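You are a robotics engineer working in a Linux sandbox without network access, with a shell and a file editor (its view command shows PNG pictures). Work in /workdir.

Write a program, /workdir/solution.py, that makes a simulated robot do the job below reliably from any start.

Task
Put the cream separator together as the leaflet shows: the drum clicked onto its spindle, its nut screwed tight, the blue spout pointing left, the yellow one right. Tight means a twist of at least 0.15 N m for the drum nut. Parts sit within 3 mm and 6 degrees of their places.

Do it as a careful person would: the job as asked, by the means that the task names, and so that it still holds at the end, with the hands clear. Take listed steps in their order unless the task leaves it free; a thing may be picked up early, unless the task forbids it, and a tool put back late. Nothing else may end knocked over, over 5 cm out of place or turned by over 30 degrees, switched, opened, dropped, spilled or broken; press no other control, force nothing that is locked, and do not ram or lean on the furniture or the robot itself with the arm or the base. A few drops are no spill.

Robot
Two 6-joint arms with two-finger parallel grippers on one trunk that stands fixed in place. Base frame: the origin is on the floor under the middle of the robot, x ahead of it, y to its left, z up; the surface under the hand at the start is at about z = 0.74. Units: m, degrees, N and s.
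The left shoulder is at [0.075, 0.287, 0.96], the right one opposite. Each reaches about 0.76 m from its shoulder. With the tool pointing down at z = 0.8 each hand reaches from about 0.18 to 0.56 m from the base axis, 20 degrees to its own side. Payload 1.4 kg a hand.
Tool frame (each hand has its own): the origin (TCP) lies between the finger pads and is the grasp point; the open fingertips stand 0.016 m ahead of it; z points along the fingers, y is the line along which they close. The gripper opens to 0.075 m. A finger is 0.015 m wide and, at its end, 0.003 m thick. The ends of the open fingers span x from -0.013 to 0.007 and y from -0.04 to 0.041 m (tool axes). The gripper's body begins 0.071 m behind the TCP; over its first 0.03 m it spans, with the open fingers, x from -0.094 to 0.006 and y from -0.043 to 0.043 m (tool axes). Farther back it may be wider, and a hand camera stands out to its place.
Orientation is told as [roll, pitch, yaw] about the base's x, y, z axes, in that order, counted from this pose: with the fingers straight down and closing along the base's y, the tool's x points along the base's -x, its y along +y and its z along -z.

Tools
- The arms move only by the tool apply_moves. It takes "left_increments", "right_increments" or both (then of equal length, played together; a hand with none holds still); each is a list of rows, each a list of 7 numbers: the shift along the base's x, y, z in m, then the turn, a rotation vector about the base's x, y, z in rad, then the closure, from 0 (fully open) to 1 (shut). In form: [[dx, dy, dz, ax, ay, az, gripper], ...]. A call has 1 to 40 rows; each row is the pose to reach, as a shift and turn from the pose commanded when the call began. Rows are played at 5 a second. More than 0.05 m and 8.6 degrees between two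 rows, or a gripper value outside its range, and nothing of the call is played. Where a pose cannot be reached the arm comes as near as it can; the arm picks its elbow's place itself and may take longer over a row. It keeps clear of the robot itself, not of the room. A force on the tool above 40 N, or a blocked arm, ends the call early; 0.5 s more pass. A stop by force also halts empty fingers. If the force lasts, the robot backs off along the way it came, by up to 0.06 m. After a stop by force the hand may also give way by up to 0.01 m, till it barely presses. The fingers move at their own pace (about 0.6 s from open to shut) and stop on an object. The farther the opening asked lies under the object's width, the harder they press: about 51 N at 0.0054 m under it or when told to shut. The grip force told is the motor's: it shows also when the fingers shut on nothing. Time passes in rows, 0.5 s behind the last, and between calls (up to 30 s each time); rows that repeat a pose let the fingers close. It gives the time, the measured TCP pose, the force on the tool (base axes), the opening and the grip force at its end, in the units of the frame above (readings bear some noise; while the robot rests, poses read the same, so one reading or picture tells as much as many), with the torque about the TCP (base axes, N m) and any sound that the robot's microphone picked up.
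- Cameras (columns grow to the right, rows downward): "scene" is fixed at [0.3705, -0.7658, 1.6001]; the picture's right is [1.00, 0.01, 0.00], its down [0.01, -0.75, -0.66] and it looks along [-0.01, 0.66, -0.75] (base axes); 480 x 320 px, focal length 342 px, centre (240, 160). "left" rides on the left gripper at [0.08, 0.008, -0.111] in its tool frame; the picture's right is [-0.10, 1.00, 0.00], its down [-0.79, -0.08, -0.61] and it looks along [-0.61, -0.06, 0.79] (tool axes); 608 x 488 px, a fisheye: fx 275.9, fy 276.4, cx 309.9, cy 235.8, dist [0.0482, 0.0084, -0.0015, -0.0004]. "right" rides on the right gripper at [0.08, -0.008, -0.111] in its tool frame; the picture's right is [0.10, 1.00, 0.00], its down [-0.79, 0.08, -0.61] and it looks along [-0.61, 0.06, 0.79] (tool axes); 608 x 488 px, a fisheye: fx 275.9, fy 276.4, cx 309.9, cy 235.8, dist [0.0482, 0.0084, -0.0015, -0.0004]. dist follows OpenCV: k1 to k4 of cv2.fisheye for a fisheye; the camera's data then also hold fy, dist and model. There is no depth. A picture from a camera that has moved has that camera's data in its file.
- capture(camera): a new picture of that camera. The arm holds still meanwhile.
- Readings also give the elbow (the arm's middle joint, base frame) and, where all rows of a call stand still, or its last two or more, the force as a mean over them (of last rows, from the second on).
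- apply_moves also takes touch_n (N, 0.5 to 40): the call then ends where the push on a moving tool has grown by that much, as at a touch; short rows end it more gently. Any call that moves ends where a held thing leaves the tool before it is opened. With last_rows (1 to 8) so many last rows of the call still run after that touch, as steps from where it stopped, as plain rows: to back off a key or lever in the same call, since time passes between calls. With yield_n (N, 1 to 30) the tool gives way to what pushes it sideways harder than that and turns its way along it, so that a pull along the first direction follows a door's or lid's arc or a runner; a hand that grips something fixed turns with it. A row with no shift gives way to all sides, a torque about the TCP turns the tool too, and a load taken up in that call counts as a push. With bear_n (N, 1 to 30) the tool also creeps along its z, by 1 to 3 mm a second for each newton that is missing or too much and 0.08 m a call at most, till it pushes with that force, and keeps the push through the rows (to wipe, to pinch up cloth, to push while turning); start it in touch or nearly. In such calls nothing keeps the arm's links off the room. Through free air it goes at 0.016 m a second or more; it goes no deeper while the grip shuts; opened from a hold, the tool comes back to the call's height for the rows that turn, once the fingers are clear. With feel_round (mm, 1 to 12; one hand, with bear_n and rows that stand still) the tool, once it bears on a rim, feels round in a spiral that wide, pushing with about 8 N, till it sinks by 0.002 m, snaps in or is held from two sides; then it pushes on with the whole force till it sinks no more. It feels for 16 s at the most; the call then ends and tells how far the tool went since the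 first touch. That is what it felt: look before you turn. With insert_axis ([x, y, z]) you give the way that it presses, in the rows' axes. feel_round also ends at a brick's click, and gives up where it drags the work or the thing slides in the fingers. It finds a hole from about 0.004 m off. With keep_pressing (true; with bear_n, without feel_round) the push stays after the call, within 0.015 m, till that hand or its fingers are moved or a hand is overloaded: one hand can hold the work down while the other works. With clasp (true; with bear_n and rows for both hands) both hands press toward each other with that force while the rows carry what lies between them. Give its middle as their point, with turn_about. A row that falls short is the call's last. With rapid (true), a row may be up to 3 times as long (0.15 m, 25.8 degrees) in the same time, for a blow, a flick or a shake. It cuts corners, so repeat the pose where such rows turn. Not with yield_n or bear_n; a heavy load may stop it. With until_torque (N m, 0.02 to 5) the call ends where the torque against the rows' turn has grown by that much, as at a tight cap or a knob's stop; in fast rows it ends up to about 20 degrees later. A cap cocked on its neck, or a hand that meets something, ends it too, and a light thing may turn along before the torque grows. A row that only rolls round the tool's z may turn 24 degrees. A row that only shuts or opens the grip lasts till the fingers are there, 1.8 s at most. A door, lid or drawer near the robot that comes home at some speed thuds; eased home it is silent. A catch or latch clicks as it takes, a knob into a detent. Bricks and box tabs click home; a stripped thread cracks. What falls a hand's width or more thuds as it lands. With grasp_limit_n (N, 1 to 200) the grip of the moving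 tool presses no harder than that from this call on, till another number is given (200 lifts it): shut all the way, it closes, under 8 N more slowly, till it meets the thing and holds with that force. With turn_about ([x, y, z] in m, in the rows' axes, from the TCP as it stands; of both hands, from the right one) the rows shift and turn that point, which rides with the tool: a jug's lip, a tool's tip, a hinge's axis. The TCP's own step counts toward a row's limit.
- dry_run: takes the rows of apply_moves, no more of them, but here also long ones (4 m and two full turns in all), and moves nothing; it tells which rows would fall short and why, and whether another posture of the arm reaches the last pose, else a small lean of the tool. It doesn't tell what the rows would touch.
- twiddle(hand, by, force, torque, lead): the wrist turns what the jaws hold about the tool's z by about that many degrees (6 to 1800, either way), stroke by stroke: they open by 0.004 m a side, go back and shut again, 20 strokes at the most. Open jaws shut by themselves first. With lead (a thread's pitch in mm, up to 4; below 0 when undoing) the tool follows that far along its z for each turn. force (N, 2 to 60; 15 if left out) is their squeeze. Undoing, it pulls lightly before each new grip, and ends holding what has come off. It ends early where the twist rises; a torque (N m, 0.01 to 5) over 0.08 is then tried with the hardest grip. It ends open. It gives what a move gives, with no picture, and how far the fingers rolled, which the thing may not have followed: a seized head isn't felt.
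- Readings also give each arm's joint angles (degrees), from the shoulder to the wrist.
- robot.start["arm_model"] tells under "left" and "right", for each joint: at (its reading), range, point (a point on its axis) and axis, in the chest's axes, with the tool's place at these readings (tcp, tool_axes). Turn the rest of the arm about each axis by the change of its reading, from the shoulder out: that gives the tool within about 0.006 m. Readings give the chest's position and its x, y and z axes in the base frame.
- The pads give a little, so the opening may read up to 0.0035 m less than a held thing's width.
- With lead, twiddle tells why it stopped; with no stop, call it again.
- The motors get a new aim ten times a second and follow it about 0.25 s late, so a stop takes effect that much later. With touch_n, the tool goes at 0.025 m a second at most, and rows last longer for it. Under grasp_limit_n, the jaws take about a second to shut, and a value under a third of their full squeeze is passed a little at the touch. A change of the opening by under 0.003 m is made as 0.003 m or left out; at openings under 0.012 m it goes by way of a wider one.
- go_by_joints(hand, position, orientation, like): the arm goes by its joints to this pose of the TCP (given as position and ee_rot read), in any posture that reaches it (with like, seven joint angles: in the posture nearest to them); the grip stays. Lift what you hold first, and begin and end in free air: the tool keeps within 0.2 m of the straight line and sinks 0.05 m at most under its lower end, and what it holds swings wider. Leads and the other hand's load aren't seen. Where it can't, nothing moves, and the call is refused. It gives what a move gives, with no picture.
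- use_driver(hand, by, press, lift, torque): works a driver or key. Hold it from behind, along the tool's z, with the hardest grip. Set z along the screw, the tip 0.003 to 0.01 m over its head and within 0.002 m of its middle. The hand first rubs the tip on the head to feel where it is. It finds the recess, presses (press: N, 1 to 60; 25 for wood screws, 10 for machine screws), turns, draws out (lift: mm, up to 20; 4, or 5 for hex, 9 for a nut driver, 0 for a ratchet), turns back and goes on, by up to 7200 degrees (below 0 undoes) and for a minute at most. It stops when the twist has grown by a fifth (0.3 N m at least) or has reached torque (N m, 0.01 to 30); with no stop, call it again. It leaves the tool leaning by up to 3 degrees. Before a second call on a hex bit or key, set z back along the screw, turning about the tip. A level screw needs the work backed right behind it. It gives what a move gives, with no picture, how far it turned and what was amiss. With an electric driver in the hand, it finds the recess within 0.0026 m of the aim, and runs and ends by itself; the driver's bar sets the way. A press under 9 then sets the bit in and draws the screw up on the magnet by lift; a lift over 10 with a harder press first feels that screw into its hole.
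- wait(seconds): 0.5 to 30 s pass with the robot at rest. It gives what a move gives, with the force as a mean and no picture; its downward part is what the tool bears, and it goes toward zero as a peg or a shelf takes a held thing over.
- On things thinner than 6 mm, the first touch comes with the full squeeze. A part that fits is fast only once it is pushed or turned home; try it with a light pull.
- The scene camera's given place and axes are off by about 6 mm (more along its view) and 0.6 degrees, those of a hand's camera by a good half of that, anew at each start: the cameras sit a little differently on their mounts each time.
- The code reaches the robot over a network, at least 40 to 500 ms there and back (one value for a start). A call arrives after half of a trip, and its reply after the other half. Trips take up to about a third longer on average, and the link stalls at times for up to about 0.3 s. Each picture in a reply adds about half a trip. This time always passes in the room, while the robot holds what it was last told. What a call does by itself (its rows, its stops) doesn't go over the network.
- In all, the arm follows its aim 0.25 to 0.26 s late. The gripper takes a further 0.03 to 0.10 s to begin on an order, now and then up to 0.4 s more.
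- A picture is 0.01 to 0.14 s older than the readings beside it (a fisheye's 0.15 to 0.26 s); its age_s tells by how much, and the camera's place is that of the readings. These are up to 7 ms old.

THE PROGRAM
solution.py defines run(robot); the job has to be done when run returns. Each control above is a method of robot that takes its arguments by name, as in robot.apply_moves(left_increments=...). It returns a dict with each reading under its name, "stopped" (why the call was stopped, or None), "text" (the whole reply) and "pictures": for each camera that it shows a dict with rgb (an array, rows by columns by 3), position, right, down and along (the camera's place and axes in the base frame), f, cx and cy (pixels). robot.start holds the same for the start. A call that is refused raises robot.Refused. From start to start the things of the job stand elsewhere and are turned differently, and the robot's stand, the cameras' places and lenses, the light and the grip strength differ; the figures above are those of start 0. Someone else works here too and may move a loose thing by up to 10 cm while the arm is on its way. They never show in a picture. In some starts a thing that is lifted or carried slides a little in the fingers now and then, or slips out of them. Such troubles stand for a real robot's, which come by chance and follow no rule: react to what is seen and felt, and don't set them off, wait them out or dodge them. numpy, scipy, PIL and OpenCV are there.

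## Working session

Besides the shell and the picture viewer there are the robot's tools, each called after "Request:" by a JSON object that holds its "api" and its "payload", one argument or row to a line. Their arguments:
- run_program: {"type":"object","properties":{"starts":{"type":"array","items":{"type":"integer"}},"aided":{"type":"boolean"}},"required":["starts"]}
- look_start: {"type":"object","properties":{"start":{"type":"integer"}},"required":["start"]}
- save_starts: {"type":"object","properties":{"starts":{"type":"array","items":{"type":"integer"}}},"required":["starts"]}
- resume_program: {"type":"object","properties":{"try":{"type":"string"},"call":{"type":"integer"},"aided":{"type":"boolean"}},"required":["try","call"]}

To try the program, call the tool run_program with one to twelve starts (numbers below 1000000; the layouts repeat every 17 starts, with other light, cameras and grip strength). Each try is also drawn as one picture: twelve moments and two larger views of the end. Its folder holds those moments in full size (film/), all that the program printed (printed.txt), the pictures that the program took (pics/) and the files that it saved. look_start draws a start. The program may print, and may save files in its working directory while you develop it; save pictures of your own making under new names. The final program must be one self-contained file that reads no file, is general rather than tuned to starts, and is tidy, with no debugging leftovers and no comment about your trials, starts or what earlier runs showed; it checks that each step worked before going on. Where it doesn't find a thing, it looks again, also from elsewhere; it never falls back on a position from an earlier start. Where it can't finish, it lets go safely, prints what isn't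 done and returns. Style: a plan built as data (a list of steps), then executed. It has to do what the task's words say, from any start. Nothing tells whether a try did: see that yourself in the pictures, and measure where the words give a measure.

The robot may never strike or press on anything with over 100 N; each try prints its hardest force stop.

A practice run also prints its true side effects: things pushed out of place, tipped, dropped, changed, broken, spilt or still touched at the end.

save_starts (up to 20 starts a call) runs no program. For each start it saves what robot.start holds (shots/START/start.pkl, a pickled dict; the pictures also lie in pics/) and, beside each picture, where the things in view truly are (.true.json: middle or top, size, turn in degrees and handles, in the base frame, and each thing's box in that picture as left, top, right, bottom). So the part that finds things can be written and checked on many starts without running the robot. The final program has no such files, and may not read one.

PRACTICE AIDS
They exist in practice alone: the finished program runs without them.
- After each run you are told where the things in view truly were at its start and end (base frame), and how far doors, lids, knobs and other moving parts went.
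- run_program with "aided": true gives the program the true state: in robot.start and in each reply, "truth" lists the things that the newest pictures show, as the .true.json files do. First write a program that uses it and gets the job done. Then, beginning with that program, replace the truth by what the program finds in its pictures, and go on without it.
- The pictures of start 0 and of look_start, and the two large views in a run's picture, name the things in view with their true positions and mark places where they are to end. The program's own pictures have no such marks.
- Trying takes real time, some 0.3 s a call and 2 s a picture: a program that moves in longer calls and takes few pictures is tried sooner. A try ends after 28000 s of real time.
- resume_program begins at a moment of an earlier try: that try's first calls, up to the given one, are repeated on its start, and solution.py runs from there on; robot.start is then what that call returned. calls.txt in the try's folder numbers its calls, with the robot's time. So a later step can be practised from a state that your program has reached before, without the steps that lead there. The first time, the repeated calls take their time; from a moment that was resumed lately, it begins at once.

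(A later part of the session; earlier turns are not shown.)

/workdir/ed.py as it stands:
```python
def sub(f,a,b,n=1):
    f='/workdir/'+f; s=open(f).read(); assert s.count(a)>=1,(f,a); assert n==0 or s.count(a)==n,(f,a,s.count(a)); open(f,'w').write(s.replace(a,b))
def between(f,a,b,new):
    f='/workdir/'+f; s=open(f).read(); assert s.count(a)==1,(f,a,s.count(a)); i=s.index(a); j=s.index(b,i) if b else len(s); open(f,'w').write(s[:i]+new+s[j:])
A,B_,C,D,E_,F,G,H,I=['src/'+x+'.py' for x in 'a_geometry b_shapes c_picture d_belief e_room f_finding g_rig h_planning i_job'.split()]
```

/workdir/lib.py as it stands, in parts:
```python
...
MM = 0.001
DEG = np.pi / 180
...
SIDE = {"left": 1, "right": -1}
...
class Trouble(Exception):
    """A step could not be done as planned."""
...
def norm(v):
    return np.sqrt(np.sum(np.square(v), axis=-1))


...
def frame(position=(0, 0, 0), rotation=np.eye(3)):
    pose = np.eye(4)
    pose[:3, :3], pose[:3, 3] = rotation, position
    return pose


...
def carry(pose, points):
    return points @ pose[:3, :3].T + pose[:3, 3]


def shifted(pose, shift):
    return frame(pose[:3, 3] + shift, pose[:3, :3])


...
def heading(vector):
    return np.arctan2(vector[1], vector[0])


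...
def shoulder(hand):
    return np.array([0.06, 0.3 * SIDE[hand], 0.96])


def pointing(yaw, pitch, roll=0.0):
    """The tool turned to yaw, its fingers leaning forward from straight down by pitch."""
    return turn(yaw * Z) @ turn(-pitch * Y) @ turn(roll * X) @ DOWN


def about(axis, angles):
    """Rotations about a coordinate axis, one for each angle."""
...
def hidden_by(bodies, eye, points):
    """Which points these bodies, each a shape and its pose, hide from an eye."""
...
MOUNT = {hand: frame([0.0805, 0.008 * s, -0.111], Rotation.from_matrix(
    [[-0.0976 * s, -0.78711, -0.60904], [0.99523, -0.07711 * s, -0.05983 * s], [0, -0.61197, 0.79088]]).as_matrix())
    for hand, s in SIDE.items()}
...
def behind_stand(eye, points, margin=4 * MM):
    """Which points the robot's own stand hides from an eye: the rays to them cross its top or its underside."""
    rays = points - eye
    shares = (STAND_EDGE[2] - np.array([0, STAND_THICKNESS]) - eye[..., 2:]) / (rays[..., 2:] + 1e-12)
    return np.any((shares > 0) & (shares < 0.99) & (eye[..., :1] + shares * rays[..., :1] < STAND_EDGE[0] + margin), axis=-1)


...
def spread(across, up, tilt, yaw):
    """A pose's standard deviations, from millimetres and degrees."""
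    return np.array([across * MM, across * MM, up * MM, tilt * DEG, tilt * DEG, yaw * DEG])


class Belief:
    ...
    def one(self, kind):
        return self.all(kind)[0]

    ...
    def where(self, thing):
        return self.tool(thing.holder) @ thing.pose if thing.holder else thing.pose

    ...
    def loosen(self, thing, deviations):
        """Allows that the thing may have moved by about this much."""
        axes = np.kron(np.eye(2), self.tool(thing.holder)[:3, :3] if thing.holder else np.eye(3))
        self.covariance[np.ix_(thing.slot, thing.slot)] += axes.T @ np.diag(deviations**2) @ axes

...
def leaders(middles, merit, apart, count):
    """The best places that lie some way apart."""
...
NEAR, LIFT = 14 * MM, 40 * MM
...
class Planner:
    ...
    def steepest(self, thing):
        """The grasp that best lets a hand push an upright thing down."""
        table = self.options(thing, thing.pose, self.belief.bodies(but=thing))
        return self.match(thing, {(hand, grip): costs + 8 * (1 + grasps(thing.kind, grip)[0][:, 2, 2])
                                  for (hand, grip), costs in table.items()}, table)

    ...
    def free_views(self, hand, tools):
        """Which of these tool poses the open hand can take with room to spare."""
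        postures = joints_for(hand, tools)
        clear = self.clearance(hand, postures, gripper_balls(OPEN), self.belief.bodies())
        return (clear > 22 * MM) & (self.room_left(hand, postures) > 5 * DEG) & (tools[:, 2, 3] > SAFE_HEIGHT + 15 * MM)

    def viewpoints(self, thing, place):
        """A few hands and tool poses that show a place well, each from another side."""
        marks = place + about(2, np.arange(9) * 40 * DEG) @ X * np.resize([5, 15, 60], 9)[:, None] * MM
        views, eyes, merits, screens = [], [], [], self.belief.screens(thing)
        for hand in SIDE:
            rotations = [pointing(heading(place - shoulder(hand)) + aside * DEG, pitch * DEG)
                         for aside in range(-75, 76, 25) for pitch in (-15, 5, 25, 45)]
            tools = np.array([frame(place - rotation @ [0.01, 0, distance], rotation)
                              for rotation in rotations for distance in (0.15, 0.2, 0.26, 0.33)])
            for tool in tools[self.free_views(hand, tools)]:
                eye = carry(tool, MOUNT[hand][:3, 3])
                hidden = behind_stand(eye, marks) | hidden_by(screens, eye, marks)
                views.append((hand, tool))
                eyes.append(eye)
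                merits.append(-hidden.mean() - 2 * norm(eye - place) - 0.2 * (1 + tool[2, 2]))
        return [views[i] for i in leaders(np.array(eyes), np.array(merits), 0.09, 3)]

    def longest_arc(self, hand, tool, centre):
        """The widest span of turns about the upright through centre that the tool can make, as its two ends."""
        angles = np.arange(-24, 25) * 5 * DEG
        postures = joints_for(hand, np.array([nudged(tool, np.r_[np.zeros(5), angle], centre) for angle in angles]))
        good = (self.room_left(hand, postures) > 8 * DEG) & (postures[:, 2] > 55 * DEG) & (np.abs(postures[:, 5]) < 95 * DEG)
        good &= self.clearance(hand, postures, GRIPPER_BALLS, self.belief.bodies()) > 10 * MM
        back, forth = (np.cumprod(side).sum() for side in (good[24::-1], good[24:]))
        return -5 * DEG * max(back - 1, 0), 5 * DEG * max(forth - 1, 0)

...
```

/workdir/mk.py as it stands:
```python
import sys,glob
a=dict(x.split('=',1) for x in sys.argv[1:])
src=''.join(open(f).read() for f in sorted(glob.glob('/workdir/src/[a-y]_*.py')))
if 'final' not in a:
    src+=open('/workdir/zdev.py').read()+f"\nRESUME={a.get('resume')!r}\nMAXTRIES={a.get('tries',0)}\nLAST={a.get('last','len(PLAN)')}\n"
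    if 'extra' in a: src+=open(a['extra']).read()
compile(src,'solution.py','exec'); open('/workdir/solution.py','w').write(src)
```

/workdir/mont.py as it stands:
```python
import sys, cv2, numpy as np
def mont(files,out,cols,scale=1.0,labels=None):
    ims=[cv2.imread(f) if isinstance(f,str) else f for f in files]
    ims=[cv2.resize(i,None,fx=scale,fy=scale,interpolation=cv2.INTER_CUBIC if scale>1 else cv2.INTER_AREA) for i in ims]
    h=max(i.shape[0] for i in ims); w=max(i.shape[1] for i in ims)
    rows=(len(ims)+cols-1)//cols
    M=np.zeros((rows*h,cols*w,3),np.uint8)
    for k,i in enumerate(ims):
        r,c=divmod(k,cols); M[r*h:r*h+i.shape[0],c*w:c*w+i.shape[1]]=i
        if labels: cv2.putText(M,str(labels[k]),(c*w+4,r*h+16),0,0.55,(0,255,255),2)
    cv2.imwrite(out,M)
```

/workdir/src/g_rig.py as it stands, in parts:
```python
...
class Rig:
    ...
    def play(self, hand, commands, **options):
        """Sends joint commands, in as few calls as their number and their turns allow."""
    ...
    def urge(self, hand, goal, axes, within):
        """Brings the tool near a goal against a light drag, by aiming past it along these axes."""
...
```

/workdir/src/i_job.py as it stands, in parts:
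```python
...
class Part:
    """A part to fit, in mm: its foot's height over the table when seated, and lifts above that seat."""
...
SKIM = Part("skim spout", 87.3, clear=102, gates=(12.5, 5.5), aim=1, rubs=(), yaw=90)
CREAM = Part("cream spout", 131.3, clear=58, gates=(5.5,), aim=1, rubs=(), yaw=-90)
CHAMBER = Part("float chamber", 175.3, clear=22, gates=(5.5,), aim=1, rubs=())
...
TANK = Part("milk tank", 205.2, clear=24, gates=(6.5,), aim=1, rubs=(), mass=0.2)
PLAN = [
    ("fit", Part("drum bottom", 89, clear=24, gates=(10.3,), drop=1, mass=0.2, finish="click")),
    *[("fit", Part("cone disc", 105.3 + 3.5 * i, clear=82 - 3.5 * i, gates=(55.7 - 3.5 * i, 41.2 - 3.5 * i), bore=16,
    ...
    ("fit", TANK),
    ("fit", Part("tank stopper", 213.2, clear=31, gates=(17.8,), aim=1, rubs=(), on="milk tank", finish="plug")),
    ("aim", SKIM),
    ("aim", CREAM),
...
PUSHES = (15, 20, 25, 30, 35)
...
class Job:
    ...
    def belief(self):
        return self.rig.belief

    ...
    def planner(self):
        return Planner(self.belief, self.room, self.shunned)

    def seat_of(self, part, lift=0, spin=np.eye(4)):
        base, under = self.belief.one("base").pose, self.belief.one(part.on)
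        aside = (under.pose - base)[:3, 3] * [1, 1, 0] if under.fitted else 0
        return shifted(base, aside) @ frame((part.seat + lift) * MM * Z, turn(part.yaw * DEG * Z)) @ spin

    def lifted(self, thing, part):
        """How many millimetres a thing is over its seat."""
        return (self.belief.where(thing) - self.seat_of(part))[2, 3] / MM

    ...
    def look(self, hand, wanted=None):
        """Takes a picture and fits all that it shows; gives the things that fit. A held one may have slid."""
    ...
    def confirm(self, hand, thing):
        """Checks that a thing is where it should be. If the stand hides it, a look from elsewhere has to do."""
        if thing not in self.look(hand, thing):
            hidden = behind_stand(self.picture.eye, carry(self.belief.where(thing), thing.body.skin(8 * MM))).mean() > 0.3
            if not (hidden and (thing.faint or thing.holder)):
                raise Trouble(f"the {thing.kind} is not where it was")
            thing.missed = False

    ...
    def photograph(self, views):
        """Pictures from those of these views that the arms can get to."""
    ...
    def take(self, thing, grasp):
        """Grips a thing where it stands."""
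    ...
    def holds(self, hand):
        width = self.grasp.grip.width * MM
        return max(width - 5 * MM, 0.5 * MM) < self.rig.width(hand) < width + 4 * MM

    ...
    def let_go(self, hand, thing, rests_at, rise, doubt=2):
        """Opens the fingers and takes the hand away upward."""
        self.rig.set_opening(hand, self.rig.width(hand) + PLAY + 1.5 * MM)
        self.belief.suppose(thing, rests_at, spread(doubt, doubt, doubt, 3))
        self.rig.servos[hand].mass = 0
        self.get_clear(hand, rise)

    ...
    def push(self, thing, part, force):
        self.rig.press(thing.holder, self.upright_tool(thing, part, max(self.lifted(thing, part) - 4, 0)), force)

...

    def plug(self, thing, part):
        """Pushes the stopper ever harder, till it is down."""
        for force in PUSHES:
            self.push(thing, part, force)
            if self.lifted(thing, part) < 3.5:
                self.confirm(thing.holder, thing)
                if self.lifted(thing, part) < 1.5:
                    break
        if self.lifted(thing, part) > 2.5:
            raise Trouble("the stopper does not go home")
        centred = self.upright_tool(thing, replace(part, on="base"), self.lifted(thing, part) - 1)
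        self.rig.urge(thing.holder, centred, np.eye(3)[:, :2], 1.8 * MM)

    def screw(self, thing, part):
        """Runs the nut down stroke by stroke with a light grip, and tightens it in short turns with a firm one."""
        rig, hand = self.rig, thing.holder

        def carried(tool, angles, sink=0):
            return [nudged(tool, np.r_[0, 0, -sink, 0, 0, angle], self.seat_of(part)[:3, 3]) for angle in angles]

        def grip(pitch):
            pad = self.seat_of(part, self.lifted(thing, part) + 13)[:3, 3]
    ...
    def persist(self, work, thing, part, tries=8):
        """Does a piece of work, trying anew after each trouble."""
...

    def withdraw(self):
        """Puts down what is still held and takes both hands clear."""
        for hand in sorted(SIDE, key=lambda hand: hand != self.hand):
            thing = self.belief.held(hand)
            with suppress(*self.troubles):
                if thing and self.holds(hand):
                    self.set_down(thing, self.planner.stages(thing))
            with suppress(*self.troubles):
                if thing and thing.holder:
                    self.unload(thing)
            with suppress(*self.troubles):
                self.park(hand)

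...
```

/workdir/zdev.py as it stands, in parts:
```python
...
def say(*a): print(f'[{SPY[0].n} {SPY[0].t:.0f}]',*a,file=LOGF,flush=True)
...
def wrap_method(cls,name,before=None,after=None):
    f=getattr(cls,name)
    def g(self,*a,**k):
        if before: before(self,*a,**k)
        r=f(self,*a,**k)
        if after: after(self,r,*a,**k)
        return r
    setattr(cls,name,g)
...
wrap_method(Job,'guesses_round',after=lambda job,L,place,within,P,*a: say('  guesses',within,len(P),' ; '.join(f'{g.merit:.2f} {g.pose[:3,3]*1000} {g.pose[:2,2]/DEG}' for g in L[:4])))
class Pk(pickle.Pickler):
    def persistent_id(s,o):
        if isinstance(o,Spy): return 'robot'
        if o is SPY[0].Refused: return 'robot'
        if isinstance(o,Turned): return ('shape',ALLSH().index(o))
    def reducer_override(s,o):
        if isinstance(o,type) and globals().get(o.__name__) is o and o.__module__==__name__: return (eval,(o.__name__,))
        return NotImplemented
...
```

```bash
cd /workdir && grep -E "OFFS|look|PRINT" runs/056_start47/trace.txt | cut -c1-220; cat sh.py
```

```text
[555 1144] OFFS start skim[0.5 0.1] crea[0.7 0.1] cham[ 1.6 -0.3] tank[ 0.1 -0.7] stop[ 0.2 -0.4] sd [0.4 0.3]
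[561 1160] look l base.64 skim.69  | skim [ 0.2 -0.1 87.4] tilt[ 0.3 -0.3] yaw90
[562 1160] look l base.66 skim.76  | skim [ 0.3  0.8 87.1] tilt[-0.1 -1.3] yaw90
[569 1175] look r base.59 crea.73  | crea [ -0.1  -1.4 131.5] tilt[-0.   0.2] yaw-90
[570 1175] look r base.58 crea.81  | crea [ -0.2  -1.1 130.9] tilt[0.1 0.3] yaw-90
[571 1175] OFFS aims skim[0.4 0.9] crea[-0.2 -0.9] cham[-0.9 -0.6] tank[-1.7 -2.6] stop[ 0.1 -0.3] sd [0.3 0.4]
[577 1192] look l base.45 crea.64  | crea [  0.2  -1.3 130.9] tilt[-0.   0.3] yaw-90
[577 1192] OFFS left -50 55 0.2 skim[-0.1  1.6] crea[ 0.2 -1.1] cham[-1.2 -1.6] tank[-1.6 -3.9] stop[-1.2 -0.8] sd [0.4 0.8]
[581 1198] look l base.47 crea.71  | crea [  0.   -1.5 130.8] tilt[-0.1  0.3] yaw-90
[581 1198] OFFS left 0 45 0.2 skim[-0.2  1.3] crea[ 0.1 -1.3] cham[-1.3 -1.2] tank[-2.  -2.2] stop[-1.5 -1.4] sd [0.4 0.4]
[585 1205] look l base.49 crea.59  | crea [ -0.1  -1.5 130.8] tilt[-0.1  0.3] yaw-90
[585 1205] OFFS left 50 55 0.2 skim[-0.2  0.7] crea[-0.1 -1.3] cham[-1.3 -1.6] tank[-1.8 -2.5] stop[-1.9 -1.6] sd [0.3 0.3]
[591 1222] look r base.49 crea.67  | crea [ -0.2  -1.7 130.7] tilt[-0.   0.3] yaw-90
[591 1222] OFFS right -50 55 0.2 skim[-0.2  0.5] crea[-0.1 -1.5] cham[-1.2 -2. ] tank[-1.7 -2.9] stop[-1.9 -1.8] sd [0.3 0.3]
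[595 1228] look r base.49 crea.67  | crea [  0.   -1.7 130.7] tilt[-0.   0.3] yaw-90
[595 1228] OFFS right 0 55 0.2 skim[-0.   0.4] crea[ 0.1 -1.5] cham[-0.9 -2.1] tank[-1.6 -2.8] stop[-1.9 -1.8] sd [0.3 0.3]
[599 1234] look r base.54 crea.73  | crea [  0.1  -1.8 130.6] tilt[0.1 0.3] yaw-90
[599 1234] OFFS right 50 55 0.2 skim[0.2 0.4] crea[ 0.1 -1.6] cham[-0.7 -2.2] tank[-1.5 -2.9] stop[-1.5 -2. ] sd [0.3 0.3]
# usage: sh.py RUN n1 n2 ... [raw|full] : zoomed overlays of logged looks
import sys,glob,pickle,cv2,numpy as np
from mont import mont
run=glob.glob('/workdir/runs/'+sys.argv[1]+'*')[0]; opt=[a for a in sys.argv[2:] if not a.isdigit()]; ims=[]; ns=[int(a) for a in sys.argv[2:] if a.isdigit()]
U=lambda v:v/np.linalg.norm(v)
for n in ns:
    d=pickle.load(open(f'{run}/look{n:04}.pkl','rb')); im=cv2.imdecode(d['jpg'],1); o=d['pose'][:3,3]; R=d['pose'][:3,:3]
    def proj(p):
        c=(p-o)@R; r=np.maximum(np.hypot(c[...,0],c[...,1]),1e-9); t=np.minimum(np.arctan2(r,c[...,2]),1.6); return c[...,:2]*(t*np.polyval(d['bend'],t*t)/r)[...,None]*d['focal']+d['centre']
    if 'full' in opt:
        im=im[:370].copy()
        if 'raw' not in opt:
            for u,v in proj(d['edges']): cv2.circle(im,(int(round(u)),int(round(v))),0,(255,0,255),-1)
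        ims.append(cv2.rotate(im,cv2.ROTATE_180)); continue
    W=400; a=d['target']-o; D=np.linalg.norm(a); a=a/D; r=U(np.cross(a,[0,0,1])); dn=np.cross(a,r); f=W/2/min(d['half']/D,1.0)
    u,v=np.meshgrid(np.arange(W)-W/2,np.arange(W)-W/2); m=proj(o+(a+u[...,None]/f*r+v[...,None]/f*dn)).astype(np.float32)
    im=cv2.remap(im,m[...,0],m[...,1],cv2.INTER_LANCZOS4); c=d['edges']-o
    if 'raw' not in opt:
        for x,y,z in zip(c@r,c@dn,c@a):
            if z>0.01: cv2.circle(im,(int(round(x/z*f+W/2)),int(round(y/z*f+W/2))),1,(255,0,255),-1)
    ims.append(im)
mont(ims,'/workdir/v/a.png',min(len(ims),3 if 'full' in opt else 4),labels=ns)
```

```bash
cd /workdir && grep -E "TRUTH.*spout|skim \[|crea \[" runs/054_start37/trace.txt | tail -22 | cut -c1-150; echo; awk '/CHECKPOINT 0 /,/CHECKPOINT 1 /' runs/054_start46/trace.txt | cut -c1-170; awk '/CHECKPOINT 0 /,/CHECKPOINT 1 /' runs/054_start43/trace.txt | cut -c1-170; cat runs/054_*/trace.txt | grep -o "<[a-z]*[0-9.]*>" | sed 's/[<>]//g' | awk '{k=substr($0,1,length($0)-4); q=substr($0,length($0)-3); n[k]++; if(q<0.2)l[k]++; if(q<0.1)m[k]++} END{for(k in n)print k,n[k],l[k]+0,m[k]+0}'
```

```text
[445 1156] look l base.64 skim.65  | skim [  0.7  -0.3 105. ] tilt[-0.4  0.4] yaw91
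[454 1176] look l base.59 skim.70  | skim [-0.6  0.9 86.9] tilt[ 0.2 -0.2] yaw92
[455 1176] TRUTH [('skim spout', [0.403, 0.069, 0.852], 93.0, 0, [0.827, 0.877])]
[459 1186] look l base.64 crea.82  | crea [ 45.8 178.    0.6] tilt[-0.  -0.4] yaw-83
[461 1190] look l base.67 crea.78  | crea [ 45.8 178.    0.5] tilt[-0.  -0.3] yaw-83
[465 1198] look l base.63 crea.79  | crea [ 65.5 178.5  39.3] tilt[0.2 0.6] yaw-83
[468 1205] look l base.54 crea.72  | crea [  0.2   3.2 188.2] tilt[ 0.5 -0.3] yaw-90
[470 1209] look l base.55 crea.73  | crea [ -0.2   1.3 144. ] tilt[ 0.4 -0. ] yaw-90
[476 1222] look l base.46 crea.78  | crea [ -0.5   0.8 130.7] tilt[0.1 0.1] yaw-90
[477 1222] TRUTH [('cream spout', [0.405, -0.008, 0.896], -89.0, 0, [0.871, 0.921])]
[481 1231] look l base.61 skim.75  | skim [-0.8  1.1 87.1] tilt[ 0.1 -0.2] yaw92
[482 1231] look l base.64 skim.75  | skim [-0.7  1.2 87.1] tilt[-0. -0.] yaw92
[483 1231] TRUTH [('skim spout', [0.403, 0.069, 0.852], 93.0, 0, [0.827, 0.877])]
[489 1252] look r base.64 crea.66  | crea [ -0.5   0.8 131.2] tilt[0.1 0.1] yaw-90
[490 1252] look r base.64 crea.65  | crea [ -0.6   0.6 131. ] tilt[0.2 0.1] yaw-89
[491 1252] TRUTH [('cream spout', [0.405, -0.008, 0.896], -89.0, 0, [0.871, 0.921])]
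[618 1558] look l base.64 skim.70  | skim [-0.6  1.  87.4] tilt[ 0.1 -0.2] yaw93
[619 1558] look l base.63 skim.69  | skim [-0.6  1.1 87.3] tilt[ 0.3 -0.2] yaw93
[620 1558] TRUTH [('skim spout', [0.403, 0.069, 0.852], 93.0, 0, [0.827, 0.877])]
[626 1577] look r base.50 crea.63  | crea [ -0.3   0.8 131.4] tilt[-0.1 -0.1] yaw-89
[627 1577] look r base.54 crea.71  | crea [ -0.5   0.6 131. ] tilt[0.1 0.3] yaw-89
[628 1577] TRUTH [('cream spout', [0.405, -0.008, 0.896], -89.0, 0, [0.871, 0.921])]

[41 105] CHECKPOINT 0 call 41
[41 105] TAKE drum bottom left cost4.0 w13.2 tilt-70 h61 [234.6 119.9 761.9] [ 23.2  21.5 147.2   2.   43.5 -51.9] 
[45 145] look l base.59 bott.51 disc.42 disc.41  | bott [-111.4  -15.5   39.7] tilt[-10.4  51.7] yaw16
[47 149] look l base.68 bott.48  | bott [-111.7  -13.7   40.7] tilt[-9.7 51.2] yaw15
[51 157]   grip 0->13.1 57.2N
[53 160] look l base.71 bott.48  | bott [-114.7  -20.    77.3] tilt[-8.5 52.2] yaw14
[55 170]   move 35.0 err [-0.4  0.  -0.5] [ -0.7   0.2 111.3] tilt[-0.7 -0.2] yaw129 F [ 0.8  1.1 -2.4]
[56 170] look l base.70 bott.57  | bott [  2.3   4.4 118.5] tilt[-0.9 -0.9] yaw129
[57 173]   move 12.0 err [1.2 0.8 1.3] [  1.    0.7 107.9] tilt[-0.1  0.3] yaw130 F [ 0.5  0.5 -2.8]
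[58 173] look l base.72 bott.57  | bott [  1.7   1.1 107.8] tilt[-0.2  0.3] yaw130
[59 176]   move 4.0 err [0.5 0.5 0. ] [  3.4  -0.4 110.5] tilt[-0.3  1.5] yaw131 F [ 0.4  1.3 -1.3]
[60 179]   move 4.0 err [3.2 0.3 8.6] [  0.3  -0.7 102.3] tilt[3.1 2.5] yaw132 F [-1.8 -0.1  0.6]
[61 187]   RUB [ 1.2  1.1 95.8] tilt[2.3 1.9] yaw131
[62 190]   move 12.0 err [0.7 1.1 5.4] [ 0.6  1.4 94.1] tilt[0.4 0.5] yaw130 F [-1.  2.  0.]
[65 195] look l base.61 bott.38!  | bott [ 0.6  1.4 94.1] tilt[0.4 0.5] yaw130
[65 195] PRINT drum bottom: the drum bottom is not where it was
[65 195] SEARCH drum bottom
[69 206] look l base.60 top.44  | base [0. 0. 0.] tilt[-0. -0.] yaw0
[73 214] look l base.62 nut.30  | base [0. 0. 0.] tilt[-0. -0.] yaw0
[79 230] look r base.55 cham.44  | base [0. 0. 0.] tilt[-0. -0.] yaw0
[79 230]   guesses 0.15 3 0.49 [355.7  79.2 834. ] [0.3 0.5] ; 0.48 [355.   77.9 837.9] [-0.   0.1] ; 0.47 [355.   77.9 834.9] [-0.   0.1] ; 0.47 [355.   77.9 831.9] [-0.
[79 230]   found [-1.4  0.2 94.4] tilt[ 0.3 -0.1] yaw131
[79 230] TAKE drum bottom left cost0.5 w13.2 tilt10 h56 [352.1  79.7 890. ] [37.  23.5 95.8 50.9 89.4 -2.2] 
[85 250] look l base.69 bott.50 nut.15  | bott [-1.5  1.1 93.7] tilt[ 0.4 -0.2] yaw131
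[87 254] look l base.74 bott.50 nut.25  | bott [-1.2  1.  93.4] tilt[ 0.4 -0.1] yaw131
[89 258]   grip 0->12.9 58.1N
[90 261]   move 12.0 err [ 1.7 -0.6  0.7] [  0.7   0.3 113.5] tilt[0.2 0.1] yaw131 F [ 2.3 -1.7 -1.8]
[91 261] look l base.74 bott.60 nut.30  | bott [  0.9   0.1 111.9] tilt[ 0.2 -0.1] yaw131
[92 264]   move 12.0 err [ 0.5 -0.6 -0.1] [  1.4  -0.7 116.5] tilt[ 0.1 -0. ] yaw131 F [ 1.6 -0.3 -1.8]
[94 266]   move 35.0 err [-0.2 -0.2  0.7] [ -0.3  -0.3 113.4] tilt[-0.1  0. ] yaw130 F [-0.1  0.2 -1.9]
[95 266] look l base.74 bott.60 nut.28  | bott [  0.5   0.1 113.2] tilt[-0.1  0.1] yaw130
[96 269]   move 12.0 err [ 0.7 -0.2  1.1] [  0.5  -0.2 108.2] tilt[ 0. -0.] yaw130 F [ 0.  -0.7 -0.4]
[97 269] look l base.73 bott.61 nut.19  | bott [  0.6  -0.1 108.3] tilt[0.3 0.3] yaw130
[98 272]   move 4.0 err [-0.9  1.5  0.2] [  1.1   0.1 108.4] tilt[0.3 0.4] yaw130 F [-0.3  0.3 -1.2]
[99 273]   move 4.0 err [-0.5  1.5  0.2] [  1.6   0.  108.6] tilt[0.2 0.4] yaw130 F [ 0.3 -0.3 -1. ]
[100 275]   move 4.0 err [-0.3  1.   0.1] [  1.9  -0.6 108.7] tilt[0.1 0.5] yaw130 F [ 0.6  0.2 -0.9]
[101 278]   move 4.0 err [ 1.3 -0.9  1. ] [-0.6  1.3 93.6] tilt[ 1.7 -0.8] yaw130 F [-1.1  0.4 -1.8]
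[102 280]   move 12.0 err [-0.   0.7  3.3] [-0.3  0.9 92.2] tilt[0.2 0. ] yaw130 F [ 1.6 -0.8  0. ]
[103 284]   push 20 [-0.4  0.9 92. ] tilt[0.2 0. ] yaw130
[104 289] NOTE heard: snap
[104 289]   push 25 [-0.4  0.7 90.5] tilt[0.3 0.1] yaw130
[107 294] TRUTH [('drum bottom', [0.355, 0.08, 0.873], 41.0, 0, [0.829, 0.917])]
[107 294] CHECKPOINT 1 call 107
[41 95] CHECKPOINT 0 call 41
[41 95] TAKE drum bottom right cost5.0 w56 tilt-90 h1 [ 328.8 -133.3  785.7] [ 26.7  17.1 135.6   4.4  80.8   1.9] STAGE
[45 132] look r base.69 bott.63  | bott [ -22.8 -106.6   39. ] tilt[-48.  -22.1] yaw-106
[47 135] look r base.68 bott.58  | bott [ -22.8 -106.7   39. ] tilt[-48.  -22.1] yaw-106
[49 140]   grip 0->54.6 57.8N
[51 142] look r base.74 bott.56  | bott [ -23.9 -107.6   78.7] tilt[-48.1 -21.7] yaw-107
[54 150] look r bott.53  | bott [  21.5 -496.1   78.6] tilt[-36.3 -37.5] yaw-166
[56 155]   move 4.0 err [ 2.  -1.5  3. ] [  19.2 -501.1   39.9] tilt[-36.6 -37.2] yaw-171 F [-1.5  1.6 -1.1]
[59 159] look r bott.62  | bott [  22.4 -503.5   40.1] tilt[-39.  -35.5] yaw-175
[59 159] TAKE drum bottom right cost2.8 w13.2 tilt70 h50 [ 341.  -559.9  768.5] [-64.2  55.6  93.   46.3  49.1  67.9] 
[64 174] look r bott.64  | bott [  22.5 -503.2   39.6] tilt[-39.2 -35.5] yaw-176
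[66 178] look r bott.56  | bott [  22.6 -503.    39.6] tilt[-39.2 -35.5] yaw-175
[69 184]   grip 0->13.2 58.6N
[71 186] look r bott.56  | bott [  22.6 -501.8   80.7] tilt[-39.6 -34.6] yaw-174
[74 198]   move 35.0 err [2.  2.  3.2] [  1.4   1.4 115.8] tilt[ 0.1 -0.5] yaw-90 F [ 0.   0.4 -2.9]
[75 198] look r base.63 cham.47 bott.24  | bott [  2.4   0.6 116.8] tilt[-0.6 -2.2] yaw-90
[75 198] PRINT drum bottom: the drum bottom is not where it was
[76 200]   move 12.0 err [-0.1 -0.6 -1.3] [  1.8  -0.7 119.5] tilt[ 0.2 -1.8] yaw-90 F [ 2.5  0.7 -1.9]
[77 200] look r base.66 cham.46 bott.23  | bott [  1.5  -0.6 119.5] tilt[ 0.2 -1.9] yaw-90
[79 207]   move 35.0 err [0.4 1.3 3.4] [ -0.1   1.8 116. ] tilt[-0.1 -0.3] yaw-140 F [ 0.6  0.1 -1.8]
[80 207] look r base.66 bott.63  | bott [  0.8  -0.2 115.5] tilt[0.3 0.4] yaw-139
[81 209]   move 12.0 err [0.2 0.4 0.9] [ -0.3   0.5 107.5] tilt[ 0.2 -0.1] yaw-140 F [ 0.  -1.  -0.1]
[82 209] look r base.61 bott.62  | bott [ -0.2  -0.1 107.4] tilt[ 0.2 -0. ] yaw-141
[83 212]   move 4.0 err [0.2 0.3 0.3] [  1.5   2.6 110.6] tilt[-0.4 -0.8] yaw-141 F [ 0.2 -0.9 -0.4]
[84 214]   move 4.0 err [1.4 1.3 1.6] [-0.5 -0.  93.5] tilt[0.9 1. ] yaw-141 F [ 0.2 -0.7 -1.5]
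[85 216]   move 12.0 err [0.7 0.4 1.5] [ 0.1  0.5 89.9] tilt[-0.2  0.1] yaw-141 F [ 0.7  0.9 -0.7]
[88 221] look r base.84 bott.70  | bott [-1.  -0.1 90.4] tilt[-0.  -0.1] yaw-141
[88 221] TAKE drum bottom left cost0.3 w13.2 tilt10 h56 [352.3 -21.7 886.1] [47.8 39.  72.7 58.3 89.5 -2.8] 
[95 239] look l base.75 bott.54  | bott [-0.1  0.2 90.3] tilt[-0.2  0.1] yaw-141
[97 242] look l base.75 bott.56  | bott [ 0.   0.3 90.4] tilt[-0.3  0.2] yaw-141
[101 250]   grip 0->12.9 58.2N
[102 253]   push 20 [ 0.5  1.1 90.2] tilt[-0.2  0.2] yaw-140
[103 258] NOTE heard: snap
[103 258]   push 25 [-0.1  0.2 89.1] tilt[-0.1  0.1] yaw-141
[106 262] TRUTH [('drum bottom', [0.355, -0.02, 0.873], -121.0, 0, [0.829, 0.917])]
[106 262] CHECKPOINT 1 call 106
nut 1 0 0
top 1 0 0
disc 16 2 2
```

```bash
cd /workdir && python3 - <<'E'
from ed import *
between(H,'    def viewpoints(self, thing, place):','    def longest_arc(','''    def facing(self, hand, place, asides, pitches, distances):
        """The free tool poses that point at a place from these sides, with these pitches and from so far."""
        rotations = [pointing(heading(place - shoulder(hand)) + aside * DEG, pitch * DEG) for aside in asides for pitch in pitches]
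        tools = np.array([frame(place - rotation @ [0.01, 0, distance], rotation) for rotation in rotations for distance in distances])
        return tools[self.free_views(hand, tools)]

    def side_views(self, place):
        """For each hand, a tool pose that shows a place from the side."""
        return [(hand, tool) for hand in SIDE for tool in self.facing(hand, place, (0, 25, -25, 50, -50), (55, 45, 35), (0.2, 0.16))[:1]]

    def viewpoints(self, thing, place):
        """A few hands and tool poses that show a place well, each from another side."""
        marks = place + about(2, np.arange(9) * 40 * DEG) @ X * np.resize([5, 15, 60], 9)[:, None] * MM
        views, eyes, merits, screens = [], [], [], self.belief.screens(thing)
        for hand in SIDE:
            for tool in self.facing(hand, place, range(-75, 76, 25), (-15, 5, 25, 45), (0.15, 0.2, 0.26, 0.33)):
                eye = carry(tool, MOUNT[hand][:3, 3])
                hidden = behind_stand(eye, marks) | hidden_by(screens, eye, marks)
                views.append((hand, tool))
                eyes.append(eye)
                merits.append(-hidden.mean() - 2 * norm(eye - place) - 0.2 * (1 + tool[2, 2]))
        return [views[i] for i in leaders(np.array(eyes), np.array(merits), 0.09, 3)]

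''')
between(I,'    def plug(self, thing, part):','    def screw(','''    def jostled(self):
        """Allows that the parts stacked on the base have shifted in their play."""
        for part in (SKIM, CREAM, CHAMBER, TANK, STOPPER):
            if (thing := self.belief.one(part.kind)).fitted:
                self.belief.loosen(thing, spread(1.5, 0, 0, 0))

    def tank_miss(self):
        """The shift that would bring the tank over the base."""
        return (self.belief.one("base").pose - self.belief.one(TANK.kind).pose)[:3, 3] * [1, 1, 0]

    def steer_tank(self, hand):
        """Draws the tank over the base by the stopper, which the hand holds."""
        for _ in range(3):
            self.jostled()
            self.look(hand)
            if norm(self.tank_miss()) < 1.3 * MM:
                return
            self.rig.urge(hand, shifted(self.belief.tool(hand), self.tank_miss()), np.eye(3)[:, :2], 0.9 * MM)

    def plug(self, thing, part):
        """Pushes the stopper ever harder, till it is down."""
        for force in PUSHES:
            self.push(thing, part, force)
            self.jostled()
            if self.lifted(thing, part) < 3.5:
                self.confirm(thing.holder, thing)
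                if self.lifted(thing, part) < 1.5:
                    break
        if self.lifted(thing, part) > 2.5:
            raise Trouble("the stopper does not go home")
        self.steer_tank(thing.holder)

    def straighten(self, thing, part):
        """Looks at the whole stack from the side; if the tank is off the base's axis, draws it there."""
        if thing.holder:
            self.let_go(thing.holder, thing, self.belief.where(thing), LIFT)
        for _ in range(3):
            self.jostled()
            self.photograph(self.planner.side_views(self.seat_of(CREAM, 20)[:3, 3]))
            if norm(self.tank_miss()) < 2.2 * MM:
                return
            self.take(thing, self.planner.steepest(thing))
            self.steer_tank(self.hand)
            self.let_go(self.hand, thing, self.belief.where(thing), LIFT)
        raise Trouble("the tank does not stand over the base")

''')
sub(I,'''    ("fit", Part("tank stopper", 213.2, clear=31, gates=(17.8,), aim=1, rubs=(), on="milk tank", finish="plug")),
''','''    ("fit", STOPPER),
    ("centre", STOPPER),
''')
sub(I,'PLAN = [\n','STOPPER = Part("tank stopper", 213.2, clear=31, gates=(17.8,), aim=1, rubs=(), on="milk tank", finish="plug")\nPLAN = [\n')
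sub(I,'''    def withdraw(self):''','''    def centre(self, part):
        self.persist(self.straighten, self.belief.one(part.kind), part, tries=3)

    def withdraw(self):''')
sub('zdev.py','class Pk(','''wrap_method(Job,'tank_miss',after=lambda job,r: say('  tank at',-r[:2]*1000,'sd',np.sqrt(np.diag(job.belief.covariance)[job.belief.one('milk tank').slot[:2]])*1000))
class Pk(''')
E
grep -n "def recover" -A20 src/i_job.py | head -5; python3 mk.py resume=054_start47/state22.pkl
```

```text
631:    def recover(self, thing, part, regrip):
632-        """Gets the hand clear after a trouble, with the thing if it still has it."""
633-        hand = self.hand
634-        if thing.holder and not self.holds(hand):
635-            self.belief.suppose(thing, self.belief.where(thing), spread(5, 5, 5, 5))
```

Request:
{"api": "resume_program", "payload": {
  "try": "054_start47",
  "call": 555,
  "aided": true
}}

```text
start 47: the program ran to its end; ended at 1247 s after 56 calls; force stops 0; side effects: none; picture: runs/057_start47/film.png
truly, at the start (base frame, m): cone disc middle [0.331, -0.146, 0.771], turned -76.0 degrees; cone disc middle [0.352, -0.231, 0.771], turned -76.0 degrees; cone disc middle [0.373, -0.317, 0.771], turned -76.0 degrees; cone disc middle [0.416, -0.125, 0.771], turned -76.0 degrees; cone disc middle [0.437, -0.21, 0.771], turned -76.0 degrees; cone disc middle [0.459, -0.295, 0.771], turned -76.0 degrees; top disc middle [0.501, -0.103, 0.777], turned -76.0 degrees; drum hood middle [0.313, 0.237, 0.769], turned -139.0 degrees; skim spout middle [0.297, 0.425, 0.765], turned 73.0 degrees; cream spout middle [0.49, 0.374, 0.765], turned 96.0 degrees; float chamber middle [0.689, 0.376, 0.758], turned 30.0 degrees; milk float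 middle [0.276, 0.134, 0.748], turned -118.0 degrees; milk tank middle [0.687, 0.166, 0.79], turned -103.0 degrees; tank stopper middle [0.544, -0.274, 0.813], turned -76.0 degrees; drum bottom middle [0.26, 0.027, 0.784], turned -115.0 degrees; drum nut middle [0.42, 0.04, 0.751], turned -43.0 degrees
truly, at the end (base frame, m): skim spout middle [0.405, 0.169, 0.852], turned 90.0 degrees; cream spout middle [0.405, 0.09, 0.896], turned -90.0 degrees; float chamber middle [0.404, 0.128, 0.933], turned 12.0 degrees; milk tank middle [0.404, 0.13, 0.995], turned -104.0 degrees; tank stopper middle [0.405, 0.13, 1.015], turned -25.0 degrees
```

```bash
cd /workdir && cat runs/057_start47/trace.txt | cut -c1-200
```

```text
[555 1144] CHECKPOINT 22 call 555
[559 1150] look r base.46  | base [0. 0. 0.] tilt[-0.  0.] yaw0
[565 1164] look l base.45  | base [0. 0. 0.] tilt[-0.  0.] yaw0
[565 1164]   tank at [-1.2 -2.7] sd [0.4 0.3]
[565 1164] TAKE tank stopper left cost1.7 w21.2 tilt30 h113 [ 398.5  131.2 1067.4] [26.   7.7 78.5 63.7 87.9 -3.4] 
[569 1171] look l stop.74  | stop [ -0.8  -3.6 214.2] tilt[-0.1  0.7] yaw50
[571 1174] look l stop.77  | stop [ -0.1  -4.2 214.3] tilt[-0.4  1. ] yaw50
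[573 1178]   grip 0->20.5 52.3N
[574 1178] look l stop.79  | stop [  0.3  -4.5 214.7] tilt[-1.1  1.4] yaw50
[574 1178]   tank at [-1.8 -2.1] sd [0.5 0.5]
[574 1178]   tank at [-1.8 -2.1] sd [0.5 0.5]
[575 1180]   move 4.0 err [-1.  -1.6 -0.1] [  0.4  -5.  214.5] tilt[-1.   1.6] yaw50 F [ 0.5  0.  -1.3]
[576 1182]   move 4.0 err [-1.5 -2.7 -0.2] [  0.4  -4.5 214.4] tilt[-0.7  1.8] yaw50 F [ 1.2 -1.9  0.9]
[577 1184]   move 4.0 err [-1.6 -1.5 -0.2] [  1.7  -1.8 214.4] tilt[-0.9  1.9] yaw50 F [-1.3  0.8  0.2]
[578 1185]   move 4.0 err [-1.1 -0.6 -0.2] [  1.6  -1.8 214.5] tilt[-0.6  1.7] yaw50 F [ 1.4 -0.7  0.6]
[579 1185] look l stop.81  | stop [  1.   -1.6 214.6] tilt[-0.4  1.6] yaw50
[579 1185]   tank at [-0.6  0.4] sd [0.6 0.5]
[585 1195] look l base.44 stop.78  | stop [  2.1  -1.6 214.3] tilt[1.1 0.6] yaw50
[591 1209] look r base.51 stop.88  | stop [ -0.4  -0.4 214.4] tilt[0.4 1. ] yaw50
[591 1209]   tank at [-0.4  0.7] sd [0.4 0.4]
[592 1209] TRUTH [('tank stopper', [0.405, 0.13, 1.015], -25.0, 1, [0.954, 1.077])]
[592 1209] CHECKPOINT 23 call 592
[592 1209] TAKE skim spout left cost0.5 w17 tilt-45 h26 [403.7 241.9 853.3] [-14.7  36.8 106.2  51.2  47.   69.7] 
[598 1223] look l base.60 skim.63  | skim [-0.   0.3 87.4] tilt[ 0.1 -0.3] yaw90
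[599 1223] look l base.64 skim.77  | skim [ 0.1  0.9 87.2] tilt[-0.2 -1.3] yaw90
[600 1223] TRUTH [('skim spout', [0.405, 0.169, 0.852], 90.0, 0, [0.827, 0.877])]
[600 1223] CHECKPOINT 24 call 600
[600 1223] TAKE cream spout right cost0.5 w17 tilt60 h23 [404.1  16.6 894.4] [ 29.6  24.6 109.5   5.8  41.3 -41.9] 
[606 1238] look r base.59 crea.71  | crea [ -0.2  -1.2 131.3] tilt[-0.2  0.2] yaw-90
[607 1238] look r base.56 crea.77  | crea [ -0.2  -0.9 130.8] tilt[0.  0.3] yaw-90
[608 1238] TRUTH [('cream spout', [0.405, 0.09, 0.896], -90.0, 0, [0.871, 0.921])]
[608 1238] CHECKPOINT 25 call 608
[611 1247] END [('skim', 0, 0, 90, 0, 0.827), ('crea', 0, -1, -90, 0, 0.871), ('cham', -1, -2, 12, 0, 0.915), ('tank', -1, 0, -104, 0, 0.945), ('stop', 0, 0, -25, 1, 0.954)]
```

```bash
cd /workdir && for f in runs/054_*/trace.txt runs/050_*/trace.txt; do echo "== $f"; awk '/CHECKPOINT 21 /,/CHECKPOINT 22 /' $f | grep -E "TAKE|push|TRUTH|PRINT|NOTE" | cut -c1-150 | head -12; done
```

```text
== runs/054_start35/trace.txt
[592 1202] TAKE tank stopper right cost0.9 w21.2 tilt50 h111 [ 537.2 -315.8  863.1] [ -2.3  22.5 118.6 -11.1  88.4  -1.4] 
[617 1251]   push 15 [  0.7   1.8 220.9] tilt[-0.5 -0.2] yaw40
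[618 1255]   push 20 [  0.8   0.6 213.5] tilt[-0.   0.2] yaw40
[623 1261] TRUTH [('tank stopper', [0.453, 0.08, 1.015], -50.0, 0, [0.953, 1.076])]
== runs/054_start37/trace.txt
[582 1466] TAKE tank stopper right cost0.5 w21.2 tilt40 h112 [ 456.  -355.3  864.5] [ -7.4  11.1 127.1   1.8  92.1   2.4] 
[606 1528]   push 15 [  0.5   0.4 223.7] tilt[-0.6 -0.5] yaw50
[607 1532]   push 20 [ -0.5   0.4 213.2] tilt[0.5 0.5] yaw50
[612 1540] TRUTH [('tank stopper', [0.403, 0.03, 1.015], -38.0, 1, [0.953, 1.076])]
== runs/054_start39/trace.txt
[510 1092] TAKE tank stopper right cost0.5 w21.2 tilt40 h112 [ 459.  -438.6  864.4] [-19.   15.5 121.3   3.3  90.7   0.9] 
[532 1138]   push 15 [  0.4  -0.5 224.3] tilt[-0.6 -0.3] yaw60
[533 1142]   push 20 [ -0.1   0.2 220.9] tilt[-0.2 -0. ] yaw60
[534 1146]   push 25 [ -0.5   0.8 213.7] tilt[0.3 0.4] yaw60
[539 1152] TRUTH [('tank stopper', [0.405, -0.02, 1.015], -33.0, 1, [0.953, 1.076])]
== runs/054_start40/trace.txt
[538 1144] TAKE tank stopper right cost0.5 w21.2 tilt40 h112 [ 463.9 -401.4  864.5] [-14.8  14.3 122.9   2.8  87.4  -3.4] 
[562 1192]   push 15 [  1.    2.2 218.5] tilt[0.2 0. ] yaw50
[563 1196]   push 20 [  0.5   1.7 213.4] tilt[0.3 0.1] yaw50
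[568 1202] TRUTH [('tank stopper', [0.406, 0.032, 1.015], -48.0, 1, [0.953, 1.076])]
== runs/054_start43/trace.txt
[602 1308] TAKE tank stopper right cost0.5 w21.2 tilt40 h112 [ 400.2 -429.5  864.5] [-20.9   3.9 135.4   0.6  89.7  -0.6] 
[625 1356]   push 15 [  1.1   0.5 213.5] tilt[0.3 0.2] yaw60
[630 1362] TRUTH [('tank stopper', [0.356, -0.02, 1.015], -31.0, 1, [0.953, 1.076])]
== runs/054_start45/trace.txt
== runs/054_start46/trace.txt
[571 1387] TAKE tank stopper right cost0.6 w21.2 tilt40 h112 [ 371.4 -340.   864.6] [ -0.7  -5.  143.3   5.7 108.6  24. ] 
[593 1439]   push 15 [ -0.6   1.9 223.9] tilt[-0.6 -0.6] yaw80
[594 1442]   push 20 [ -1.    2.3 223.9] tilt[-0.7 -0.5] yaw80
[595 1447]   push 25 [ -0.1   0.9 213. ] tilt[0.2 0.5] yaw80
[600 1454] TRUTH [('tank stopper', [0.353, 0.08, 1.015], -13.0, 1, [0.953, 1.076])]
== runs/054_start47/trace.txt
[530 1094] TAKE tank stopper right cost0.9 w21.2 tilt50 h111 [ 537.2 -273.7  863.1] [  4.   22.6 118.4 -10.9  93.    2.6] 
[550 1138]   push 15 [  0.2  -1.9 214.6] tilt[0.2 0.7] yaw50
[555 1144] TRUTH [('tank stopper', [0.403, 0.127, 1.015], -25.0, 1, [0.954, 1.077])]
== runs/050_start34/trace.txt
[570 1193] TAKE tank stopper right cost0.9 w21.2 tilt50 h111 [ 420.8 -323.4  863.2] [-12.1   2.8 142.8 -10.9  66.  -22. ] 
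[600 1249]   push 15 [  0.4   0.8 213.6] tilt[0.1 0.3] yaw30
[601 1253]   push 20 [  0.3   0.8 213.4] tilt[-0.  0.] yaw30
[606 1259] TRUTH [('tank stopper', [0.405, 0.08, 1.015], -60.0, 0, [0.953, 1.076])]
== runs/050_start36/trace.txt
[529 1150] TAKE tank stopper right cost0.5 w21.2 tilt40 h112 [ 434.1 -379.7  865. ] [-12.7   7.4 131.6   0.5  87.5  -3.4] 
[550 1194]   push 15 [  1.6   1.7 220.5] tilt[-0.3 -0.4] yaw60
[551 1198]   push 20 [  1.2   1.7 212.9] tilt[0.4 0.4] yaw60
[552 1202]   push 25 [  1.3   1.5 212.9] tilt[0.1 0. ] yaw60
[557 1208] TRUTH [('tank stopper', [0.355, 0.029, 1.015], -20.0, 0, [0.953, 1.076])]
== runs/050_start38/trace.txt
[549 1140] TAKE tank stopper right cost0.5 w21.2 tilt40 h112 [ 457.9 -373.7  864.4] [-10.5  12.  125.9   2.   89.8  -0.4] 
[569 1180]   push 15 [  1.    2.1 224.4] tilt[-0.5 -0.5] yaw50
[570 1184]   push 20 [  1.4   1.8 224.3] tilt[-0.5 -0.5] yaw50
[571 1188]   push 25 [  1.    1.5 214.2] tilt[0.5 0.5] yaw50
[572 1193]   push 30 [  0.7   2.  213.5] tilt[-0.1 -0.1] yaw50
[577 1199] TRUTH [('tank stopper', [0.406, 0.031, 1.015], -37.0, 1, [0.953, 1.076])]
== runs/050_start41/trace.txt
[559 1211] TAKE tank stopper right cost0.6 w21.2 tilt40 h112 [ 377.4 -339.8  864.1] [ -0.7  -3.6 142.2   5.2 108.6  23.9] 
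[582 1260]   push 15 [ -1.3   1.1 215.5] tilt[0.1 0.3] yaw80
[583 1263]   push 20 [ -1.6   1.  212.7] tilt[0.1 0.3] yaw80
[584 1268]   push 25 [ -0.8   0.2 212.6] tilt[-0.   0.2] yaw80
[589 1274] TRUTH [('tank stopper', [0.353, 0.08, 1.015], -11.0, 0, [0.953, 1.076])]
== runs/050_start42/trace.txt
[604 1283] TAKE tank stopper right cost0.8 w21.2 tilt50 h111 [ 580.5 -376.2  863.2] [ -7.8  31.1 105.1  -6.5  92.1   1.5] 
[625 1328]   push 15 [  1.4   1.6 223.7] tilt[-0.6 -0.3] yaw40
[626 1332]   push 20 [  1.5   1.4 223.6] tilt[-0.5 -0.3] yaw40
[627 1336]   push 25 [  0.9   1.9 217.2] tilt[0.1 0.2] yaw40
[628 1341]   push 30 [  1.6   1.4 213. ] tilt[0.  0.1] yaw40
[629 1344] NOTE stopped in row 14 (right hand): the arm was blocked; the commanded pose is now the measured one
[630 1345] PRINT tank stopper: the right arm was stopped: stopped in row 14 (right hand): the arm was blocked; the commanded pose is now the measured 
[632 1349] TAKE tank stopper right cost3.5 w21.2 tilt50 h111 [ 498.7  -23.1 1064.3] [32.9 21.2 72.  37.  92.6  1.9] 
[643 1367]   push 15 [ -0.3   1.7 212.9] tilt[-0.   0.1] yaw40
[648 1373] TRUTH [('tank stopper', [0.504, -0.019, 1.015], -44.0, 1, [0.953, 1.076])]
== runs/050_start43/trace.txt
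[581 1260] TAKE tank stopper right cost0.5 w21.2 tilt40 h112 [ 400.1 -427.7  864.5] [-20.6   3.7 135.6   0.6  89.8  -0.3] 
[606 1311]   push 15 [ -4.3  -3.7 209.4] tilt[0.8 0.8] yaw60
[607 1315]   push 20 [ -5.   -5.  208.3] tilt[1. 1.] yaw60
[608 1319]   push 25 [ -7.2  -6.9 207. ] tilt[1.2 1.2] yaw60
[609 1324]   push 30 [-11.9  -8.8 205.7] tilt[1.8 1.6] yaw60
[610 1330]   push 35 [-10.6  -7.6 205.2] tilt[1.8 1.5] yaw60
[617 1344] NOTE heard: thud
[618 1344] TRUTH []
== runs/050_start44/trace.txt
[551 1198] TAKE tank stopper right cost0.5 w21.2 tilt30 h113 [ 385.1 -364.4  865.2] [-11.1   2.6 131.9  15.4  90.1  -0.3] 
[576 1247]   push 15 [  1.6   1.5 223.8] tilt[-0.5 -0.6] yaw60
[577 1251]   push 20 [  2.3   0.9 223.9] tilt[-0.3 -0.3] yaw60
[578 1256]   push 25 [  2.    0.7 215.2] tilt[0.4 0.5] yaw60
[579 1260]   push 30 [  0.9   1.7 213.1] tilt[0.1 0.1] yaw60
[580 1266]   push 35 [  2.1   0.3 213.2] tilt[0. 0.] yaw60
[585 1272] TRUTH [('tank stopper', [0.355, 0.029, 1.015], -24.0, 1, [0.953, 1.076])]
== runs/050_start46/trace.txt
== runs/050_start47/trace.txt
[577 1186] TAKE tank stopper right cost0.9 w21.2 tilt50 h111 [ 536.9 -272.1  863.1] [  4.3  22.5 118.4 -10.9  93.4   2.8] 
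== runs/050_start48/trace.txt
[559 1183] TAKE tank stopper right cost0.5 w21.2 tilt40 h112 [ 420.  -389.6  864.2] [-14.9   5.4 133.8   0.8  86.9  -3.8] 
[581 1227]   push 15 [ -0.9  -0.2 217.2] tilt[0.1 0.2] yaw60
[582 1231]   push 20 [ -2.    0.1 213.5] tilt[ 0. -0.] yaw60
[583 1235]   push 25 [ -1.5  -0.1 213.4] tilt[ 0. -0.] yaw60
[588 1241] TRUTH [('tank stopper', [0.353, 0.03, 1.015], -27.0, 1, [0.953, 1.076])]
```

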